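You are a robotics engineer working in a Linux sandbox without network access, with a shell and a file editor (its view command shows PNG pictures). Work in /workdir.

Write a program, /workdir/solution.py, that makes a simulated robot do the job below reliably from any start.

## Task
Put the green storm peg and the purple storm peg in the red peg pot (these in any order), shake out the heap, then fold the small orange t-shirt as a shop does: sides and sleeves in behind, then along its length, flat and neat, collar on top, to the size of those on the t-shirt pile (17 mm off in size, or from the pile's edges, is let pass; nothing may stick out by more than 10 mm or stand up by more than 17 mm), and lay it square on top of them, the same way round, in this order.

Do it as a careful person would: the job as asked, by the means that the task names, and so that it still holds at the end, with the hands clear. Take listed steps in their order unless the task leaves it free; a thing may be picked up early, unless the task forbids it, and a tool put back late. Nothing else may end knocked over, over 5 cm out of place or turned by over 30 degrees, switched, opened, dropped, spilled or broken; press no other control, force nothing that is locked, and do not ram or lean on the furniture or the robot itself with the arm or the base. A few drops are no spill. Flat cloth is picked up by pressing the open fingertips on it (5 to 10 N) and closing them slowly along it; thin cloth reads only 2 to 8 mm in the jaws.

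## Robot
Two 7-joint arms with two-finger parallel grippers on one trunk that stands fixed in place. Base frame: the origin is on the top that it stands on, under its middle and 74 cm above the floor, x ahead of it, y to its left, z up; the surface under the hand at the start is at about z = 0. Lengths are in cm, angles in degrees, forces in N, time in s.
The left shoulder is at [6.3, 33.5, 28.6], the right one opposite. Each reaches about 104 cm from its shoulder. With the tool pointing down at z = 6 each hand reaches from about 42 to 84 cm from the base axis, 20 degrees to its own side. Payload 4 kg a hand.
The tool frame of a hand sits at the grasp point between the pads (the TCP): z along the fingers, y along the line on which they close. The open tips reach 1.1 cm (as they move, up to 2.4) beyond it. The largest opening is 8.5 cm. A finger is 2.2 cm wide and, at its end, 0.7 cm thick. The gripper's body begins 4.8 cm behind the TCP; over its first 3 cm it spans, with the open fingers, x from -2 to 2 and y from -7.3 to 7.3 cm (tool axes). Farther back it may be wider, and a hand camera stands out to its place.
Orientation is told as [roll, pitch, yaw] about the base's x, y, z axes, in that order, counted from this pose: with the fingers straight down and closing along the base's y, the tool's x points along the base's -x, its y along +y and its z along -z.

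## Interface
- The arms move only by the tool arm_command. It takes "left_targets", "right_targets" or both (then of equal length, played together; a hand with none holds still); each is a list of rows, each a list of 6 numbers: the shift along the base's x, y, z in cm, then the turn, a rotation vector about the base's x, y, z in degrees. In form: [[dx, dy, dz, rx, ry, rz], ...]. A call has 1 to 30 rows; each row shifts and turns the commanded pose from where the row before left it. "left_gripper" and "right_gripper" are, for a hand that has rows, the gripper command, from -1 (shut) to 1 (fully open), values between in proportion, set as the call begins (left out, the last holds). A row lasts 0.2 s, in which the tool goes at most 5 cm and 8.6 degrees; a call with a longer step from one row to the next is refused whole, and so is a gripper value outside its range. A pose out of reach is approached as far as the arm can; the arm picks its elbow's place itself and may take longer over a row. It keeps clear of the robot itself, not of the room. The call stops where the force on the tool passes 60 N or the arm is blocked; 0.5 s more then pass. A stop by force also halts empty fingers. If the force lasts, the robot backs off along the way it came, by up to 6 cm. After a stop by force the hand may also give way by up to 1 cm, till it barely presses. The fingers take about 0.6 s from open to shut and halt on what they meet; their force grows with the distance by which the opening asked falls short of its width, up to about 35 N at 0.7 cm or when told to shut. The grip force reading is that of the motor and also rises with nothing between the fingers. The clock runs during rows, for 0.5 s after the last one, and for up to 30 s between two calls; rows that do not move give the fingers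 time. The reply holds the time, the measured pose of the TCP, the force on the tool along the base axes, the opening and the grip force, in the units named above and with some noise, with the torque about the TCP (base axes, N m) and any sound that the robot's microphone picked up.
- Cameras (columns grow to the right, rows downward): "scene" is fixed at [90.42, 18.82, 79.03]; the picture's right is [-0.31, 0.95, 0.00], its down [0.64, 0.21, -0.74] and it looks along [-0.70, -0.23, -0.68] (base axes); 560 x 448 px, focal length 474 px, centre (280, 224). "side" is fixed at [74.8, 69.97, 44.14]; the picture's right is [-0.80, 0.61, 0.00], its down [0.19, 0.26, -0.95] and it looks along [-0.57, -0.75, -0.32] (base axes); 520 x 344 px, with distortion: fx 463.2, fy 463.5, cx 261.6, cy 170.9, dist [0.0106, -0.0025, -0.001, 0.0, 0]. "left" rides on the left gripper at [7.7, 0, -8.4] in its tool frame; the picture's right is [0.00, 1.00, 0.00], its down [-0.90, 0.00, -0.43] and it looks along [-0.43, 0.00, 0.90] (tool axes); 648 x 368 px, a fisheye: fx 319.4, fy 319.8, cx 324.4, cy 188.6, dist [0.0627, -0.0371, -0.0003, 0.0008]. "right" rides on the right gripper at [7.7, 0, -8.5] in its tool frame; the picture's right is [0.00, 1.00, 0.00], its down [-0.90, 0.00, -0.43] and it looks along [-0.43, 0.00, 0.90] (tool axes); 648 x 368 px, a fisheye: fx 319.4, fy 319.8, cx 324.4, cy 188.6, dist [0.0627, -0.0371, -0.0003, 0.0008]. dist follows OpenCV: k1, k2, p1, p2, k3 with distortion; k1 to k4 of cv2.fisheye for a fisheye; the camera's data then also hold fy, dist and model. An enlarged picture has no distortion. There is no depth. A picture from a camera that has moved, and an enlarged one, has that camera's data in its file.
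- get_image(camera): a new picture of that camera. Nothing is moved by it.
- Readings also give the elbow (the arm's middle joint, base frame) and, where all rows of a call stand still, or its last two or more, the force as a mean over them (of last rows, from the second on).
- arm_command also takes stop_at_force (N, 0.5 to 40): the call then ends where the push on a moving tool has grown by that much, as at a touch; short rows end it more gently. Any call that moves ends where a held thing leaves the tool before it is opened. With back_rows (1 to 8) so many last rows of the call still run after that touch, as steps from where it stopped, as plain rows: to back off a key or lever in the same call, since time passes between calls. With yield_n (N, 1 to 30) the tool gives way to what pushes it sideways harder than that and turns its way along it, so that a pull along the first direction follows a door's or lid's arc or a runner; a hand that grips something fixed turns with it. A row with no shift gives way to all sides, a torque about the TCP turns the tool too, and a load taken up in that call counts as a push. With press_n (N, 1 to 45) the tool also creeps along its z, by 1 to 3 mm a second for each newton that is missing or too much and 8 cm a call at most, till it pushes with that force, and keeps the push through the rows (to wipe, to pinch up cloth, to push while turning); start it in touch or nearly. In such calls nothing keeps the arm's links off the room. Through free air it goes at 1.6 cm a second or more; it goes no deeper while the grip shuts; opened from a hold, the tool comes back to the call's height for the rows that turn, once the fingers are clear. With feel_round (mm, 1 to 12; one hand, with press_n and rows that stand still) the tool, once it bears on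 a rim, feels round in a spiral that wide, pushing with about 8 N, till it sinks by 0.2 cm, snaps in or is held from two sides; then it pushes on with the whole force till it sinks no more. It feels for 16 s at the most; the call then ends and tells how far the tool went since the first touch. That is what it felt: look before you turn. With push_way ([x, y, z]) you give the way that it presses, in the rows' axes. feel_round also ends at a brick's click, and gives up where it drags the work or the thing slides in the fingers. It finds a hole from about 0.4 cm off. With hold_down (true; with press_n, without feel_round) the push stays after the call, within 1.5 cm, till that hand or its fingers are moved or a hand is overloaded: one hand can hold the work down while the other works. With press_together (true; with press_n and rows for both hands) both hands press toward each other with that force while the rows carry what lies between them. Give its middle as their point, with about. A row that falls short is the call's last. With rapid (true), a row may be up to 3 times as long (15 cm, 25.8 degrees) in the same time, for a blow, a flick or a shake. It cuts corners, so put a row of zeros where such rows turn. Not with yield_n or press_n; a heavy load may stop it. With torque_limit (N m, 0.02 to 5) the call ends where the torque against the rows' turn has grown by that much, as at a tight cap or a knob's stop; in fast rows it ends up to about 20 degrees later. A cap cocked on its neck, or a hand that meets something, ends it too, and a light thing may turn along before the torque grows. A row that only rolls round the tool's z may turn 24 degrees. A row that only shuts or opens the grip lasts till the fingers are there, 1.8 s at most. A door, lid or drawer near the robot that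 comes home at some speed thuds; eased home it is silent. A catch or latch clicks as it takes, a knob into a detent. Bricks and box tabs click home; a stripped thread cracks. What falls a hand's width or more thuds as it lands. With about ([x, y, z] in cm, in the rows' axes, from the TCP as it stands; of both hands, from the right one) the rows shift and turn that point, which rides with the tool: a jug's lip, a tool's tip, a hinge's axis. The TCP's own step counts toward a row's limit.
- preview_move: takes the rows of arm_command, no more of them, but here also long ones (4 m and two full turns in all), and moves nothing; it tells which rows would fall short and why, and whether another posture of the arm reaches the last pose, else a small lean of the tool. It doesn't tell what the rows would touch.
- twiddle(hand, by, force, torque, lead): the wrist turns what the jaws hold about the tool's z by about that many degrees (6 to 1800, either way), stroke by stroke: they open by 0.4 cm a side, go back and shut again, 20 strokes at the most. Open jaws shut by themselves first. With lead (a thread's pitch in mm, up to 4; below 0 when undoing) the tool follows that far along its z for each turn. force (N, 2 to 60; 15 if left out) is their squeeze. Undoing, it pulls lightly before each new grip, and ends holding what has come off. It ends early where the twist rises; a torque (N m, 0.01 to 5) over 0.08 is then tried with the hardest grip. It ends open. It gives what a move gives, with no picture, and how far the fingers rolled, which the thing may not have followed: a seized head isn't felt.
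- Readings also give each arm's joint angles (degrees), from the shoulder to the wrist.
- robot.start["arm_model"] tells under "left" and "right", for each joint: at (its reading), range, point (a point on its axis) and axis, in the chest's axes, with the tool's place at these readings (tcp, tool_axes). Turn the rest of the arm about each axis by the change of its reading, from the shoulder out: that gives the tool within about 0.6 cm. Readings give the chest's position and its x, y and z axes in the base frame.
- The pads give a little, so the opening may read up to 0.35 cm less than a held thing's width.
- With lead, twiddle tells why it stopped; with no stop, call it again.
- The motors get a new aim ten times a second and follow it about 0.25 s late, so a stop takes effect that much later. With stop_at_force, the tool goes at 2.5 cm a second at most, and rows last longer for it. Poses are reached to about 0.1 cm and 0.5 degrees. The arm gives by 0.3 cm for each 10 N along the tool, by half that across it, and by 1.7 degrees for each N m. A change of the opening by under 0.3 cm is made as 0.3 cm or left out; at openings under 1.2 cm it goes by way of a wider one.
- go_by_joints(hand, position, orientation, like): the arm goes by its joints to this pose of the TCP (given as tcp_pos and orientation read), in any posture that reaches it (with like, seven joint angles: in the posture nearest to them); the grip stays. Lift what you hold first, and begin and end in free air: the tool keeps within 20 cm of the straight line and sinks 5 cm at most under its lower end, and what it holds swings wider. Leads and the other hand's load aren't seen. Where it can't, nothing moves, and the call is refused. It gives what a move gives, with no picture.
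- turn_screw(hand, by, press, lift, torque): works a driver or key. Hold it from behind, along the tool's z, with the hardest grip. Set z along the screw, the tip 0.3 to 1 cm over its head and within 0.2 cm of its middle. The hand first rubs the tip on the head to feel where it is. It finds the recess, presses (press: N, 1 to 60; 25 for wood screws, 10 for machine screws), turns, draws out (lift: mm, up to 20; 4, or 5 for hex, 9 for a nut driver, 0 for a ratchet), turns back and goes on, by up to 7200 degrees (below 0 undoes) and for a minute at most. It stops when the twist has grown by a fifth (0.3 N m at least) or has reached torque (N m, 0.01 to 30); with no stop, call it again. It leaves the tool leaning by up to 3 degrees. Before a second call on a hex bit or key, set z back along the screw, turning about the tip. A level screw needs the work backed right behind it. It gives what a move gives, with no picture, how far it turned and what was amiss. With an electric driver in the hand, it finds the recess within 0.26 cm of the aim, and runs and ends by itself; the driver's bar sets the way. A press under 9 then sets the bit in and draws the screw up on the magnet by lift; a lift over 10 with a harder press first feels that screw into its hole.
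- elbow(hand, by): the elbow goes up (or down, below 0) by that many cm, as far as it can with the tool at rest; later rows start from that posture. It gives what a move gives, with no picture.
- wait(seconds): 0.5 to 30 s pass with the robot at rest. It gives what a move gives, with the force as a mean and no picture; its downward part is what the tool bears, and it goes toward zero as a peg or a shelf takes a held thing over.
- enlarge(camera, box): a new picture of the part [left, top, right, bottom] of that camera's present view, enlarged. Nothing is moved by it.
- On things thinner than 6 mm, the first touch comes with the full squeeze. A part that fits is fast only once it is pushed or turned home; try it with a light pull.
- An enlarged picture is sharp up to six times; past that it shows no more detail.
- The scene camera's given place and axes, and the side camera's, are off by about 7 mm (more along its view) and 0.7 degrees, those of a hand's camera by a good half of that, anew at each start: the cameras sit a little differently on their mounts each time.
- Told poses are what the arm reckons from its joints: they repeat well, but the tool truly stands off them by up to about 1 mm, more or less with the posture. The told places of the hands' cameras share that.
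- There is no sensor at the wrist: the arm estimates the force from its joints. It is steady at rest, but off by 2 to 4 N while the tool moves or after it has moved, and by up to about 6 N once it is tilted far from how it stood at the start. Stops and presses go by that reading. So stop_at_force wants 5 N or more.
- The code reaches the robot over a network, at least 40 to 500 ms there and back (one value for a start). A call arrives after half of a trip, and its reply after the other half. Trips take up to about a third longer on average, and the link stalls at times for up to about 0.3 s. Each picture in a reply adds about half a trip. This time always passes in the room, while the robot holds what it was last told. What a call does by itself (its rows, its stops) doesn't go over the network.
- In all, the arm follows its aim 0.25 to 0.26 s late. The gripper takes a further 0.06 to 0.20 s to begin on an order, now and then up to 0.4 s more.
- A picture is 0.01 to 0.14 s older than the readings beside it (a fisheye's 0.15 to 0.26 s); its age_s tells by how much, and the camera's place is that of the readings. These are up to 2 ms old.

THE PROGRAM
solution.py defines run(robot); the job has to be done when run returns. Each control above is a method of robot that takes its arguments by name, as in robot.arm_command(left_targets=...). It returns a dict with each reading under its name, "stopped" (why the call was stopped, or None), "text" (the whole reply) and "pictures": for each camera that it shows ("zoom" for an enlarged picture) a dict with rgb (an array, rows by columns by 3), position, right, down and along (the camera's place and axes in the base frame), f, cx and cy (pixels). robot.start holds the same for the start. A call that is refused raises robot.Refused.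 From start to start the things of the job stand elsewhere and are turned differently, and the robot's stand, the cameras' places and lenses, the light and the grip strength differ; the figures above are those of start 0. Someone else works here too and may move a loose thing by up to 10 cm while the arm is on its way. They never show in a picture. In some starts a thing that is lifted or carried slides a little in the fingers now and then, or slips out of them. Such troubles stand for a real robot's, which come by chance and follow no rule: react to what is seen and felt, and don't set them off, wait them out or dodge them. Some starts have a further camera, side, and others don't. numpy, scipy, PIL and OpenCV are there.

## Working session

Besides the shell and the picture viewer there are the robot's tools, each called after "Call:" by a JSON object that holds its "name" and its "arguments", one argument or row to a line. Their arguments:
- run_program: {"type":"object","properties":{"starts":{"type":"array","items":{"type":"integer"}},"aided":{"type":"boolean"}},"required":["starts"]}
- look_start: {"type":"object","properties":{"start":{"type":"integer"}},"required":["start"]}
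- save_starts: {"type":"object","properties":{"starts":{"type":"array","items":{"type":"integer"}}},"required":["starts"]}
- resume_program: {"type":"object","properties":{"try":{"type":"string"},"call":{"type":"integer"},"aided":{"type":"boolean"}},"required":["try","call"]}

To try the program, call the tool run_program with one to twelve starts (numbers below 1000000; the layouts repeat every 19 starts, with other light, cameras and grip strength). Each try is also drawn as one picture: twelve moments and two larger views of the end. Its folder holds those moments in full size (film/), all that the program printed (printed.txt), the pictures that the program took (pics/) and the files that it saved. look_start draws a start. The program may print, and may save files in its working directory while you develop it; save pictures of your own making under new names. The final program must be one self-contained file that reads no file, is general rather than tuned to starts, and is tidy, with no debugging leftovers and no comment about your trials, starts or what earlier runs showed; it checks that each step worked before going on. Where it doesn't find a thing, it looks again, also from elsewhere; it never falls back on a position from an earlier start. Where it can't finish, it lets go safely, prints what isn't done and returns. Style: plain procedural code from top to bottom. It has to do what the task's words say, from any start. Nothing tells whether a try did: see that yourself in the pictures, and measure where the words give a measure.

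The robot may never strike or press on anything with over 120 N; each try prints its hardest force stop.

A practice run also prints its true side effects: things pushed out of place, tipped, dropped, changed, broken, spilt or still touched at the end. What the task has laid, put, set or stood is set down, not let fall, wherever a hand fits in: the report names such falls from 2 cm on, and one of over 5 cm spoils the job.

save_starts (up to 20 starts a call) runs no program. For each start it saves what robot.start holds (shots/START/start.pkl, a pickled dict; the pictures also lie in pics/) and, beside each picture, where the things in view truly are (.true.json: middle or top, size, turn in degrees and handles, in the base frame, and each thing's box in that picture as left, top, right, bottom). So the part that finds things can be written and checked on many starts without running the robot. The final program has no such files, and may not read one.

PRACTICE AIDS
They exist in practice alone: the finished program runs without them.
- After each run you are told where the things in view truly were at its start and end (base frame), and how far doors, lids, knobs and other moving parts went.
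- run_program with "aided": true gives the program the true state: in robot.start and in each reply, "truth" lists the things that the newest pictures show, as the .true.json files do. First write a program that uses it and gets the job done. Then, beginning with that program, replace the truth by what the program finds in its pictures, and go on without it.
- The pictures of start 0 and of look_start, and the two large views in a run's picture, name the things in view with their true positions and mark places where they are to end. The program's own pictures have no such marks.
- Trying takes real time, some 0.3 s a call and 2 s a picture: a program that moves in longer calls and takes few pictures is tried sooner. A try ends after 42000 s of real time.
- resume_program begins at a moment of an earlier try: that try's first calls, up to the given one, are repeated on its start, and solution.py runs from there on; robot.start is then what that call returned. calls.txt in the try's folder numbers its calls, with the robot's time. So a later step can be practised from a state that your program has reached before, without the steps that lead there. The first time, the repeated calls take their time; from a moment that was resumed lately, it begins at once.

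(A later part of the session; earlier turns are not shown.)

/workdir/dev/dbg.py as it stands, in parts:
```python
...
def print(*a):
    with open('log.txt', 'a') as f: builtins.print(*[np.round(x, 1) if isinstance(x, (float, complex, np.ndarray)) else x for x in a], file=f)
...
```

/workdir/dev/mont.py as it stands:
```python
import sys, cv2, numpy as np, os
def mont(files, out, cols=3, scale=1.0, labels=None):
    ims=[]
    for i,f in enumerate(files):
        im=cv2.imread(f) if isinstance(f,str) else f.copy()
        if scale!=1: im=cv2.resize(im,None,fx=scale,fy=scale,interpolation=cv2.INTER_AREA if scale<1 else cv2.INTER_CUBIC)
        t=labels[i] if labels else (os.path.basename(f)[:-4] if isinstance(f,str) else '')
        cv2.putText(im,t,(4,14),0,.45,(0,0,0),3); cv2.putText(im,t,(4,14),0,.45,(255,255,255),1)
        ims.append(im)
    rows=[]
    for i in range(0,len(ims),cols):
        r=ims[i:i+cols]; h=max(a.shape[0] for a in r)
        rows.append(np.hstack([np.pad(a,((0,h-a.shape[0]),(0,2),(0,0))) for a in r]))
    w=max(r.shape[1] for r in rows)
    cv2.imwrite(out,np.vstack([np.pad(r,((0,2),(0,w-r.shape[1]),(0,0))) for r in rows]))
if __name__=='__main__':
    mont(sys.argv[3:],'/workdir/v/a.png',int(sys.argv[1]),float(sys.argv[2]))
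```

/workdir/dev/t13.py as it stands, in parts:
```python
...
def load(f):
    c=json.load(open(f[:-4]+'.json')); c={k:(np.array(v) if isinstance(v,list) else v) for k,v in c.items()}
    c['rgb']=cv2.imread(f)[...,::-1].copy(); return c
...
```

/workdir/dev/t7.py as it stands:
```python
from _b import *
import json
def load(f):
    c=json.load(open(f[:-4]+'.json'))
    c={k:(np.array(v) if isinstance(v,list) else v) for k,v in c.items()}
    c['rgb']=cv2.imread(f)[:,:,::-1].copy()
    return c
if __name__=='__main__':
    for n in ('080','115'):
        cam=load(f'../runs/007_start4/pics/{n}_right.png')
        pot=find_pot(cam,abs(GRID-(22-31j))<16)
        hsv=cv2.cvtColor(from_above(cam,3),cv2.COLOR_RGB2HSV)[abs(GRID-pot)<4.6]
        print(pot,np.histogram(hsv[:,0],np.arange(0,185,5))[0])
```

```bash
cd /workdir/dev; cat vw.py; ls ../runs/023_start862/pics | grep -c png; grep -n "spread/look/look/picture\|^neck\|^fit\|^left tip\|^right tip" ../runs/023_start8{62,67,88}/log.txt | sed 's/pot.*own/own/' | cut -c17-170
```

```text
"""vw.py run_start pattern [cols scale] : montage of a run's pictures whose log line matches; hand pictures are redrawn from above"""
import sys,re,glob,json,os
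from _b import *
from mont import mont
from t7 import load
def pics(d):
    d='/workdir/runs/'+d
    fs=sorted(f for f in glob.glob(d+'/pics/*.png') if not os.path.basename(f).startswith('000'))
    ls=[l for l in open(d+'/log.txt') if re.match(r'\d+ \S*\s(left|right|scene|side)\b',l)]
    fs=fs[len(fs)-len(ls):]
    return [(int(l.split()[0]),l,f) for l,f in zip(ls,fs)]
def above(f,z=0.3,y=(-28,44),x=(6,64)):
    v=from_above(load(f),z)
    v=v[int((x[0]+4)*PX):int((x[1]+4)*PX),int((y[0]+62)*PX):int((y[1]+62)*PX)]
    return np.ascontiguousarray(v[::-1,::-1,::-1])
if __name__=='__main__':
    cols,scale=int(sys.argv[1]),float(sys.argv[2]); ims=[];labels=[]
    for spec in sys.argv[3:]:
        d,pat,*rng=spec.split(':'); lo,hi=map(int,rng[0].split('-')) if rng else (0,9999)
        for d in sorted(os.path.basename(p) for p in glob.glob('/workdir/runs/'+d)):
          for n,l,f in pics(d):
            if lo<=n<=hi and re.search(pat,l):
                if 'zoom' in f or 'scene' in f:
                    im=cv2.imread(f); im=cv2.resize(im,(int(im.shape[1]*290/im.shape[0]*scale),int(290*scale)),interpolation=cv2.INTER_AREA)
                elif 'peek' in l: im=cv2.resize(cv2.imread(f)[60:,100:548],None,fx=scale,fy=scale)
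                else: im=cv2.resize(above(f),None,fx=scale,fy=scale)
                ims.append(im); labels.append(f'{d[9:]}:{n}')
    mont(ims,'/workdir/v/a.png',cols,1,labels)
84
t862/log.txt:103:100 spread/look/look/picture right own [[36.2, 16.3, 0.7], [19.3, 39.6, 0.5], [45.0, 23.7, 0.4], [15.8, -8.5, 1.1]] neck [33.7, 0.5, 0.2]
t862/log.txt:105:neck (33.7+0.3j) -47.0 4.4
t862/log.txt:106:left tip 58 dev 10.1 k 44 (44+18.5j) 163.9 [ 73.9 115. ]
t862/log.txt:107:right tip 49 dev 72.8 k 30 (21.4-6.5j) 102.6 [192.6 245. ]
t862/log.txt:118:112 spread/look/look/picture right own [[20.1, -9.4, 1.1], [20.3, 18.9, 2.2], [54.0, 26.5, 0.2], [54.6, -14.6, -0.8]] neck [54.7, 2.8, -7
t862/log.txt:126:120 spread/look/look/picture right own [[11.4, -12.6, 1.2], [10.7, 17.6, 1.3], [45.1, 25.4, 1.0], [47.2, -16.1, 0.1]] neck [53.5, 1.4, 0.
t862/log.txt:128:fit (54.7+2.1j) -0.3 area 1432.7 miss [0.4 0.9 2.8 5.4]
t862/log.txt:129:neck (53.7+1.8j) 2.0 9.7
t862/log.txt:130:left tip 56 dev 28.4 k 30 (50.6+15.5j) -159.8 [110.2 115. ]
t862/log.txt:131:right tip 43 dev 68.9 k 30 (51.3-12.1j) 156.2 [246.2 245. ]
t862/log.txt:143:133 spread/look/look/picture right own [[19.8, -9.7, 1.1], [20.6, 19.8, 1.5], [50.8, 22.5, 0.7], [54.7, -16.9, 0.1]] neck [54.9, 2.2, -8.
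t862/log.txt:151:141 spread/look/look/picture right own [[11.7, -12.4, 1.2], [11.0, 17.3, 1.4], [42.0, 22.3, 0.1], [47.9, -17.2, 0.6]] neck [53.8, 1.8, 0.
t862/log.txt:153:fit (55+2.1j) -0.3 area 1409.2 miss [0.5 1.2 3.1 4.9]
t862/log.txt:154:neck (54.1+2.2j) 2.3 9.4
t862/log.txt:155:left tip 50 dev 44.7 k 44 (47.1+21.6j) -130.5 [139.5 115. ]
t862/log.txt:156:right tip 47 dev 72.1 k 30 (51.7-11.6j) 157.5 [247.5 245. ]
t862/log.txt:168:154 spread/look/look/picture right own [[19.9, -10.4, 1.2], [19.6, 19.1, 1.4], [53.0, 26.4, 0.7], [51.2, -13.9, 0.1]] neck [54.9, 3.3, -8
t862/log.txt:176:162 spread/look/look/picture right own [[16.5, -11.9, 1.2], [13.9, 17.3, 1.4], [46.6, 27.9, 0.6], [48.0, -14.2, 0.1]] neck [55.5, 4.6, -2
t862/log.txt:178:fit (58.5+5.3j) 3.6 area 1379.0 miss [0.4 1.  2.7 4.3]
t862/log.txt:179:neck (54.9+15j) 14.2 17.4
t862/log.txt:227:209 spread/look/look/picture right own [[18.1, -15.4, 0.2], [38.1, 6.0, 0.1], [19.5, 32.8, 0.1], [44.1, 1.8, 0.9]] neck [32.2, 24.7, 0.2]
t862/log.txt:229:neck (32.3+24.7j) 46.5 7.6
t862/log.txt:230:left tip 44 dev 115.6 k 30 (21.4+33.2j) -124.9 [145.1 115. ]
t862/log.txt:231:right tip 58 dev 12.0 k 44 (43.2+7.1j) -164.6 [285.4 245. ]
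t862/log.txt:243:222 spread/look/look/picture right own [[19.4, -13.8, 1.0], [27.4, 16.3, 0.8], [53.7, 16.4, -6.8], [53.6, -21.6, 0.7]] neck [54.7, 1.9, -
t862/log.txt:254:233 spread/look/look/picture right own [[15.8, -14.1, 0.5], [17.6, 17.3, 1.0], [53.3, 14.9, 0.4], [49.0, -20.9, 1.2]] neck [55.6, 3.7, -2
t862/log.txt:256:fit (59.3+1.2j) -0.0 area 1271.9 miss [0.8 2.4 4.9 5.6]
t862/log.txt:257:neck (54.9-7.8j) -9.4 17.5
t862/log.txt:305:280 spread/look/look/picture right own [[20.3, -11.9, 2.5], [37.1, 9.6, 1.1], [19.5, 37.4, 2.7], [44.7, 1.9, 0.8]] neck [36.0, 25.9, 0.2]
t862/log.txt:307:neck (36.2+25.9j) 40.7 6.4
t862/log.txt:308:left tip 49 dev 58.3 k 30 (24.6+33.9j) -102.1 [167.9 115. ]
t862/log.txt:309:right tip 56 dev 13.1 k 44 (44.7+6.7j) -171.0 [279. 245.]
t862/log.txt:320:292 spread/look/look/picture right own [[20.2, -7.6, 1.2], [21.0, 23.1, 0.5], [52.6, 27.4, 0.1], [53.9, -14.1, 0.1]] neck [54.7, 10.2, -8
t862/log.txt:330:302 spread/look/look/picture right own [[18.5, -8.1, 1.0], [17.2, 23.6, 0.3], [49.1, 29.2, 0.1], [52.2, -13.5, 0.6]] neck [55.5, 11.8, -5
t862/log.txt:332:fit (60.9+10.5j) 2.7 area 1285.8 miss [0.4 2.3 5.6 6.9]
t862/log.txt:333:neck (54.4-1.8j) -5.5 19.7
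t867/log.txt:103:100 spread/look/look/picture right own [[15.8, 34.0, 1.7], [27.2, 10.5, 1.0], [12.9, -14.5, 0.9], [43.5, 16.3, 0.8]] neck [32.5, -7.2, 0.
t867/log.txt:105:neck (32.6-7.2j) -48.9 5.7
t867/log.txt:106:left tip 57 dev 9.4 k 44 (42.9+11.1j) 164.9 [ 74.9 115. ]
t867/log.txt:107:right tip 50 dev 44.4 k 30 (20.1-13.3j) 102.4 [192.4 245. ]
t867/log.txt:120:114 spread/look/look/picture right own [[17.0, 16.3, 0.2], [18.3, -13.1, 1.4], [50.6, -15.9, 0.5], [50.5, 23.7, 0.9]] neck [58.7, -0.2, 0
t867/log.txt:128:122 spread/look/look/picture right own [[11.4, 15.5, 0.2], [11.9, -15.5, 1.3], [45.5, -17.0, 0.4], [44.8, 22.7, 0.9]] neck [53.8, -1.4, 0
t867/log.txt:177:169 spread/look/look/picture right own [[32.8, 8.2, 0.9], [17.2, 31.9, 1.0], [39.4, 15.0, 0.1], [19.4, -17.8, 1.0]] neck [31.2, -8.3, 0.2
t867/log.txt:179:neck (31-8.5j) -40.2 10.2
t867/log.txt:180:left tip 56 dev 13.4 k 44 (39.1+10.8j) 171.6 [ 81.6 115. ]
t867/log.txt:181:right tip 43 dev 98.6 k 30 (20.1-17.5j) 135.3 [225.3 245. ]
t867/log.txt:194:183 spread/look/look/picture right own [[22.1, -12.2, 0.7], [16.6, 17.9, 1.1], [52.0, 22.5, 0.3], [54.5, -12.3, 1.0]] neck [48.5, 6.2, 0.
t867/log.txt:203:192 spread/look/look/picture right own [[12.1, -16.2, 0.4], [10.9, 15.4, 1.0], [45.3, 22.0, 0.5], [46.5, -13.8, 1.9]] neck [46.7, 4.0, 0.
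t867/log.txt:205:fit (53.6-0.7j) -1.8 area 1198.4 miss [0.9 3.2 6.4 8.2]
t867/log.txt:206:neck (10.5-3.1j) -176.8 20.9
t867/log.txt:254:239 spread/look/look/picture right own [[28.4, 2.6, 0.2], [5.1, 16.0, 1.3], [38.5, 13.4, 1.0], [15.7, -27.2, 1.0]] neck [36.6, -12.9, 0.2
t867/log.txt:256:neck (36.5-13.2j) -28.9 5.7
t867/log.txt:257:left tip 59 dev 7.3 k 44 (39.7+7.4j) -171.9 [ 98.1 115. ]
t867/log.txt:258:right tip 56 dev 18.2 k 44 (20.6-26.4j) 113.7 [203.7 245. ]
t867/log.txt:271:253 spread/look/look/picture right own [[16.8, -14.0, 0.8], [17.1, 15.0, 1.0], [49.4, 24.2, 0.8], [50.2, -23.3, 0.7]] neck [57.4, 0.0, 0.
t867/log.txt:279:261 spread/look/look/picture right own [[11.6, -14.6, 0.7], [12.9, 15.3, 1.2], [45.4, 23.8, 0.9], [44.8, -23.5, 0.9]] neck [53.8, -0.4, 0
t867/log.txt:281:fit (54.9+0.4j) -0.6 area 1430.5 miss [0.4 0.8 1.3 1.8]
t867/log.txt:294:fit (54.8+0.3j) 0.2 miss [0.2 0.3 0.4 0.4]
t888/log.txt:103:100 spread/look/look/picture right own [[35.4, 5.2, 1.6], [20.1, 29.6, 1.2], [45.7, 16.1, 0.3], [18.0, -20.5, 1.8]] neck [39.3, -7.9, 0.2
t888/log.txt:105:neck (32.5-14.7j) -53.5 14.4
t888/log.txt:106:left tip 66 dev 36.5 k 30 (42.6-4.5j) 158.5 [ 68.5 115. ]
t888/log.txt:107:right tip 36 dev 93.1 k 30 (19.1-21j) 105.9 [195.9 245. ]
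t888/log.txt:118:112 spread/look/look/picture right own [[22.5, -14.8, 0.2], [19.5, 9.4, 0.2], [41.1, 15.7, 0.1], [52.6, -14.0, 0.8]] neck [53.8, 8.8, 0.5
t888/log.txt:126:120 spread/look/look/picture right own [[11.2, -14.5, 0.8], [15.8, 12.5, 0.2], [40.5, 15.6, 0.4], [44.4, -18.0, 0.6]] neck [49.5, 5.4, 0.
t888/log.txt:128:fit (52+6.1j) 7.2 area 1222.8 miss [0.7 3.  4.8 7.6]
t888/log.txt:129:neck (49.3+3.6j) 3.7 18.3
t888/log.txt:177:167 spread/look/look/picture right own [[19.6, -20.9, 0.5], [37.0, -0.6, 0.1], [17.3, 29.1, 0.8], [43.6, -3.3, 0.8]] neck [34.3, 21.0, 0.
t888/log.txt:179:neck (34.3+21j) 41.4 6.6
t888/log.txt:180:left tip 46 dev 128.1 k 23 (26.5+28.3j) -115.6 [154.4 115. ]
t888/log.txt:181:right tip 58 dev 15.0 k 44 (43.5+2.3j) -170.9 [279.1 245. ]
t888/log.txt:193:180 spread/look/look/picture right own [[19.3, -18.1, 1.0], [19.6, 12.0, 0.3], [46.5, 10.3, 1.5], [52.9, -23.5, 0.9]] neck [54.4, 0.2, -7
t888/log.txt:202:189 spread/look/look/picture right own [[11.6, -15.8, 1.3], [11.6, 15.5, 0.2], [38.6, 13.3, 1.5], [44.5, -21.4, 0.8]] neck [54.1, 2.5, 0.
t888/log.txt:204:fit (54.9+1.3j) 1.3 area 1389.8 miss [0.4 0.8 3.8 6.4]
t888/log.txt:205:neck (54.3+2.4j) 2.1 10.6
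t888/log.txt:206:left tip 57 dev 33.9 k 44 (43.5+18.2j) -116.6 [153.4 115. ]
t888/log.txt:207:right tip 57 dev 11.3 k 44 (48.1-17.7j) 146.6 [236.6 245. ]
t888/log.txt:219:202 spread/look/look/picture right own [[20.7, -10.9, 1.1], [24.2, 19.4, 0.5], [51.0, 17.1, 2.1], [52.9, -22.2, 0.8]] neck [54.9, 0.4, -1
t888/log.txt:227:210 spread/look/look/picture right own [[12.3, -16.1, 1.3], [11.0, 15.3, 0.4], [38.0, 16.7, 1.9], [45.8, -21.4, 0.7]] neck [54.2, 2.7, 0.
t888/log.txt:229:fit (55.3+2.4j) 3.2 area 1437.0 miss [0.5 0.9 3.1 5.1]
t888/log.txt:230:neck (54.4+2.9j) 5.7 7.5
t888/log.txt:231:left tip 57 dev 24.7 k 44 (43.7+19.5j) -129.7 [140.3 115. ]
t888/log.txt:232:right tip 57 dev 11.1 k 44 (49.4-17.6j) 151.3 [241.3 245. ]
t888/log.txt:244:223 spread/look/look/picture right own [[20.2, -11.5, 1.3], [23.7, 19.2, 0.5], [50.8, 18.1, 2.0], [53.0, -22.9, 0.6]] neck [55.1, 0.4, -1
t888/log.txt:253:232 spread/look/look/picture right own [[12.3, -16.1, 1.2], [11.0, 15.6, 0.3], [38.1, 18.1, 1.8], [45.9, -21.7, 0.9]] neck [54.2, 2.7, 0.
t888/log.txt:255:fit (55.3+2.4j) 2.9 area 1454.6 miss [0.5 1.  2.5 4.3]
t888/log.txt:256:neck (54.3+2.5j) 4.8 7.9
t888/log.txt:257:left tip 58 dev 18.3 k 44 (44.3+19.8j) -129.3 [140.7 115. ]
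t888/log.txt:258:right tip 57 dev 13.7 k 44 (49.2-17.8j) 148.1 [238.1 245. ]
t888/log.txt:270:245 spread/look/look/picture right own [[20.5, -13.0, 1.2], [22.4, 18.5, 0.5], [50.2, 19.7, 1.9], [54.3, -22.3, 0.1]] neck [54.9, 1.8, -9
t888/log.txt:279:254 spread/look/look/picture right own [[11.4, -16.0, 1.2], [10.8, 15.7, 0.4], [38.9, 18.8, 1.9], [45.3, -22.5, 1.1]] neck [53.8, 1.9, 0.
t888/log.txt:281:fit (54.6+1.6j) 2.3 area 1472.5 miss [0.6 1.  1.2 3.2]
t888/log.txt:295:fit (54.2+0.7j) 2.4 miss [0.2 0.4 0.5 0.6]
```

```bash
cd /workdir/runs; python3 - <<'E'
import pickle,glob,re,numpy as np
s=pickle.load(open('/workdir/shots/0/start.pkl','rb'))
for h in ('left','right'): print(h,[j['range'] for j in s['arm_model'][h]['joints']] if 'joints' in s['arm_model'][h] else s['arm_model'][h].keys())
for f in sorted(glob.glob('02[123]_start*/log.txt')):
    prev=None
    for l in open(f):
        if 'look/look/glance/' in l:
            m=re.search(r'L\[.*?q(\[.*?\])',l)
            if m: prev=m[1]
            gl=[]
        if 'come_down/glance/' in l:
            m=re.search(r'L\[.*?q(\[.*?\])',l)
            if m: gl.append(m[1])
        if 'fold_hem/pinch/come_down/move' in l:
            m=re.search(r'L(\[.*?\]).*?q(\[.*?\])',l); r=re.search(r'R(\[.*?\]).*?q(\[.*?\])',l)
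            print(f[:12],'look',prev,'glance',*gl,'down',m[1],m[2],r and r[2], 'reach' if 'reach' in l else '')
E
```

```text
left dict_keys(['at', 'range', 'point', 'axis', 'slides', 'tcp', 'tool_axes'])
right dict_keys(['at', 'range', 'point', 'axis', 'slides', 'tcp', 'tool_axes'])
021_start688 look [-1,13,9,67,-2,100,9] glance [-35,-30,-89,130,-33,54,-105] down [11.6,7.8,1.1,250.5,4.1,1.4] [-60,-42,-122,139,-66,34,-78] [86,30,7,139,6,9,-155] 
021_start688 look [-2,13,6,67,-1,100,8] glance [-35,-26,-93,130,-30,49,-109] down [12.2,7.2,1.2,249.5,4.5,-0.7] [-66,-38,-130,140,-67,26,-76] [94,30,14,141,-17,8,-136] 
021_start691 look [-13,13,-8,66,1,101,6] glance [-37,-24,-96,130,-27,49,-109] down [12.2,7.6,1.1,248.1,4.3,-0.0] [-68,-37,-132,140,-65,25,-76] [88,30,9,140,-2,8,-150] 
021_start691 look [-11,13,-6,67,1,100,6] glance [-41,-21,-100,130,-24,47,-110] down [13,7.5,1.2,246.3,4.2,-0.2] [-73,-35,-136,140,-62,22,-76] [97,30,18,139,-26,11,-129] 
021_start702 look [-19,14,-17,66,4,100,3] glance [-43,-34,-86,130,-39,56,-85] down [15.5,7.5,1.1,245.7,4.3,-0.9] [-68,-43,-120,140,-72,35,-59] [90,31,20,138,-31,12,-118] 
021_start702 look [-20,14,-17,66,4,101,3] glance [-44,-32,-87,129,-37,56,-88] down [15.8,7.9,1.1,247,3.7,-0.2] [-70,-43,-120,139,-70,35,-61] [94,32,23,138,-37,12,-111] 
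021_start704 look [-12,14,-6,66,2,101,6] glance [-43,-28,-90,130,-31,53,-92] down [15.3,9.4,1.1,245.1,3.1,1.7] [-72,-40,-124,140,-66,32,-62] [93,32,22,135,-31,14,-120] 
021_start708 look [-18,14,-16,66,4,100,4] glance [-42,-34,-85,130,-40,56,-88] down [15.3,7.7,1.1,248.4,4.2,-1.0] [-68,-42,-120,140,-72,34,-62] [90,31,19,138,-31,10,-114] 
021_start719 look [-5,13,4,66,-1,101,8] glance [-36,-25,-94,130,-29,49,-110] down [12.1,7.2,1.1,250.1,4.4,-0.7] [-67,-37,-130,140,-66,26,-77] [88,30,9,139,1,9,-152] 
021_start719 look [-5,12,3,67,-1,100,8] glance [-35,-29,-89,130,-34,51,-106] down [12.5,6.7,1.1,251.9,5,-1.2] [-63,-41,-124,140,-71,30,-74] [86,30,8,141,2,7,-150] 
021_start731 look [-4,13,3,66,0,101,7] glance [-38,-19,-101,130,-21,46,-114] [-41,-57,-67,130,-50,81,-68] down [11.8,8.1,1,244,3.7,0.9] [-53,-54,-104,140,-73,52,-61] [98,31,20,139,-29,12,-128] 
021_start731 look [-6,13,2,67,0,100,8] glance [-36,-23,-96,130,-26,48,-112] down [11.9,7.7,1.1,248.1,4.3,0.4] [-69,-36,-134,140,-62,24,-80] [92,30,12,141,-11,8,-143] 
021_start733 look [-14,13,-10,66,2,100,6] glance [-39,-27,-92,129,-32,51,-104] down [13.7,7.2,1,250.9,4.4,-0.8] [-68,-39,-127,140,-69,29,-72] [89,30,14,141,-22,8,-124] 
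021_start733 look [-20,14,-18,66,4,100,3] glance [-42,-37,-82,130,-41,59,-86] down [15.3,7.8,1,249.7,4.5,-0.7] [-67,-43,-120,140,-72,34,-63] [91,30,18,140,-30,10,-117] 
021_start734 look [-10,13,-6,67,1,100,5] glance [-43,-29,-94,128,-35,51,-101] down [14.7,5.3,1.1,250.6,4.9,-1.6] [-67,-41,-125,137,-69,31,-72] [82,29,9,141,-3,7,-141] 
021_start734 look [-14,14,-8,66,2,101,6] glance [-42,-28,-93,129,-34,51,-103] down [14.8,6.3,1.1,253.1,4.9,-1.4] [-68,-40,-125,139,-70,30,-72] [84,30,10,140,-8,8,-134] 
021_start741 look [-16,14,-8,66,2,101,9] glance [-45,-29,-89,130,-33,54,-90] down [15.8,9.6,1.1,246.6,3.1,1.8] [-72,-42,-122,140,-67,34,-62] [89,32,18,134,-23,13,-125] 
021_start741 look [-36,18,-44,66,12,102,-4] glance [-44,-40,-81,129,-45,61,-80] down [16,6.9,1.1,248.1,4.6,-2.1] [-69,-43,-120,140,-74,35,-59] [80,30,6,139,9,9,-155] 
021_start751 look [-8,13,-4,67,1,100,5] glance [-37,-21,-99,130,-24,46,-113] down [12,6.8,1.1,247.1,4.4,-0.9] [-71,-35,-137,140,-63,22,-78] [83,30,4,140,17,8,-170] 
021_start751 look [-2,13,9,67,-2,100,10] glance [-35,-31,-89,130,-36,52,-104] down [12.5,6.5,1.2,251.8,4.9,-1.5] [-61,-42,-121,140,-71,33,-74] [86,30,7,141,7,7,-156] 
021_start754 look [-5,13,3,66,-1,101,8] glance [-37,-23,-96,130,-26,49,-111] down [12.4,7.7,1.2,248.7,4.4,0.2] [-69,-36,-133,140,-63,25,-78] [98,31,22,139,-35,12,-116] 
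021_start754 look [-4,13,4,66,-1,101,8] glance [-37,-26,-93,130,-28,51,-109] down [12.6,8.3,1.1,250.7,4.1,1.1] [-67,-38,-128,140,-64,28,-78] [91,30,14,140,-19,9,-129] 
022_start760 look [-5,13,3,66,-1,101,8] glance [-42,-20,-102,129,-24,45,-112] [-43,-43,-79,129,-44,67,-84] down [13.8,6.4,1.1,248.6,4.5,-1.7] [-63,-44,-118,139,-73,36,-66] [82,30,5,140,13,8,-162] 
022_start760 look [-18,14,-16,66,4,101,3] glance [-43,-33,-87,129,-39,54,-90] down [15.9,6.7,1.1,249.3,4.5,-1.8] [-68,-43,-120,139,-73,35,-62] [88,30,17,139,-27,10,-118] 
022_start763 look [-13,13,-8,66,2,101,5] glance [-36,-24,-95,130,-27,50,-108] down [11.8,8,1.1,246.5,3.8,1.1] [-66,-38,-129,140,-63,28,-77] [96,31,18,138,-25,11,-130] 
022_start778 look [-8,13,-2,67,0,100,6] glance [-41,-27,-92,130,-33,49,-100] down [14.9,6.7,1.1,249.9,4.7,-1.6] [-70,-39,-126,140,-71,29,-68] [88,30,16,140,-26,9,-119] 
022_start780 look [-15,14,-11,66,3,101,5] glance [-41,-35,-85,130,-39,58,-89] down [14.6,7.9,1.1,248.5,3.9,0.1] [-67,-42,-121,140,-69,34,-66] [88,31,15,137,-17,11,-130] 
022_start786 look [-7,13,4,66,-1,101,11] glance [-34,-30,-89,130,-31,55,-106] down [11.4,9.2,1.3,249.7,3.5,3.2] [-60,-42,-121,140,-63,35,-79] [91,31,9,136,-2,11,-151] 
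022_start791 look [-11,13,-6,66,1,101,6] glance [-42,-25,-97,129,-30,48,-107] down [14.2,6.2,1.2,250.3,4.7,-1.6] [-71,-37,-131,139,-67,26,-74] [85,30,12,140,-10,7,-135] 
022_start800 look [-14,13,-9,66,2,100,5] glance [-35,-27,-92,130,-32,51,-107] down [11.5,6.7,1.1,249.7,4.3,-0.6] [-63,-40,-126,140,-67,30,-77] [91,30,11,140,-8,8,-144] 
022_start800 look [-7,13,0,67,0,101,7] glance [-35,-27,-92,130,-32,51,-107] down [11.8,7,1,250,4.5,-0.6] [-64,-39,-127,140,-68,29,-76] [90,30,8,140,3,9,-155] 
022_start808 look [-3,13,9,66,-2,101,12] glance [-33,-30,-89,130,-34,52,-108] down [11.6,6.6,1.1,252.4,4.9,-1.5] [-60,-41,-123,140,-71,31,-76] [87,29,5,141,14,8,-164] 
022_start808 look [-6,13,5,67,-1,100,10] glance [-37,-29,-90,130,-32,54,-104] down [12.9,8.3,1,250.8,3.8,1.2] [-65,-41,-124,140,-67,32,-74] [88,30,10,137,-4,10,-144] 
022_start812 look [1,13,10,67,-2,101,8] glance [-36,-25,-96,129,-30,48,-112] down [11.7,5.6,1.2,249.7,4.7,-1.6] [-66,-38,-131,139,-66,26,-80] [89,29,9,141,2,8,-153] 
022_start822 look [-11,13,-6,67,1,100,6] glance [-40,-33,-87,130,-38,55,-94] down [14.3,7.2,1.1,249.2,4.2,-1.1] [-65,-43,-120,140,-72,35,-65] [86,30,12,138,-12,10,-134] 
022_start822 look [-16,13,-11,66,3,100,5] glance [-43,-36,-84,129,-38,59,-88] down [15.1,8.7,1.1,249.3,3.4,0.8] [-69,-42,-121,140,-68,34,-65] [92,31,20,137,-33,12,-113] 
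022_start823 look [-2,13,6,67,-2,101,8] glance [-35,-30,-89,129,-32,55,-104] down [11.8,8.6,1.1,248.2,3.9,2.2] [-61,-42,-122,140,-65,34,-75] [92,30,10,138,-3,10,-152] 
022_start834 look [-8,13,-2,66,1,101,7] glance [-34,-29,-90,130,-31,54,-106] down [11.5,8.3,1.1,248.5,4,2.2] [-61,-41,-123,139,-64,33,-78] [90,30,9,137,2,11,-156] 
023_start857 look [-13,13,-9,67,2,100,5] glance [-34,-31,-90,128,-36,53,-106] down [11.2,5.4,1.1,250.7,4.8,-1.7] [-58,-43,-121,138,-70,34,-77] [89,29,10,142,-2,8,-148] 
023_start858 look [-2,13,6,67,-1,100,8] glance [-34,-28,-91,130,-33,50,-108] down [11.5,6.2,1.1,250.7,4.8,-1.6] [-62,-40,-126,140,-70,29,-77] [89,30,9,141,1,7,-151] 
023_start867 look [-20,14,-17,66,4,100,4] glance [-34,-29,-90,130,-34,51,-106] down [11.9,6.3,1.1,250.4,4.8,-1.8] [-62,-41,-124,140,-72,31,-73] [91,30,13,141,-12,8,-138] 
023_start874 look [-13,14,-5,66,1,101,8] glance [-44,-28,-91,130,-31,53,-95] down [15.4,9.4,1.1,247.6,3.2,1.7] [-72,-40,-124,140,-66,32,-65] [84,31,11,136,-6,11,-142] 
023_start879 look [-20,14,-19,66,5,100,3] glance [-42,-36,-83,130,-40,58,-83] down [15,7.9,1.1,244.8,3.5,-0.2] [-68,-43,-120,140,-70,35,-60] [96,32,25,138,-40,13,-111] 
023_start888 look [2,13,14,66,-4,101,11] glance [-34,-30,-90,129,-36,52,-106] down [11.3,6.1,1.2,251.4,4.8,-1.4] [-58,-42,-121,139,-70,33,-78] [96,30,16,142,-28,8,-123] 
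023_start891 look [-13,13,-8,66,2,101,5] glance [-34,-29,-90,130,-34,51,-106] down [11.6,6.3,1.1,249.8,4.5,-1.6] [-62,-40,-124,140,-71,31,-74] [87,30,5,141,12,8,-164] 
023_start899 look [-2,13,8,67,-2,100,10] glance [-33,-28,-90,130,-34,51,-105] down [11.5,6.4,1.1,249.4,4.5,-1.8] [-62,-40,-124,140,-71,30,-73] [88,30,7,140,5,8,-157] 
023_start903 look [-6,13,-1,67,0,100,5] glance [-35,-24,-95,130,-29,47,-110] down [12,6.5,1.2,248.8,4.6,-2.1] [-68,-37,-132,141,-69,24,-74] [88,30,8,140,2,8,-154] 
023_start906 look [-8,13,0,67,0,100,7] glance [-40,-18,-103,130,-19,46,-116] [-42,-57,-67,130,-50,80,-69] down [12.4,8.3,1.1,245.6,3.7,1.0] [-59,-46,-114,140,-70,40,-65] [97,31,20,138,-27,12,-129] 
023_start911 look [-22,15,-22,66,6,101,2] glance [-44,-34,-85,130,-40,55,-85] down [16.5,7.5,1.1,248.9,4.8,-2.0] [-70,-42,-120,140,-75,34,-58] [80,31,13,137,-18,11,-122] 
```

```bash
cd /workdir/dev; python3 vw.py 5 1 '023_start862:spread/look/look/picture:90-240' '023_start867:spread/look/look/picture:90-200' '023_start888:spread/look/look/picture:90-260'
```

```text
(no output)
```

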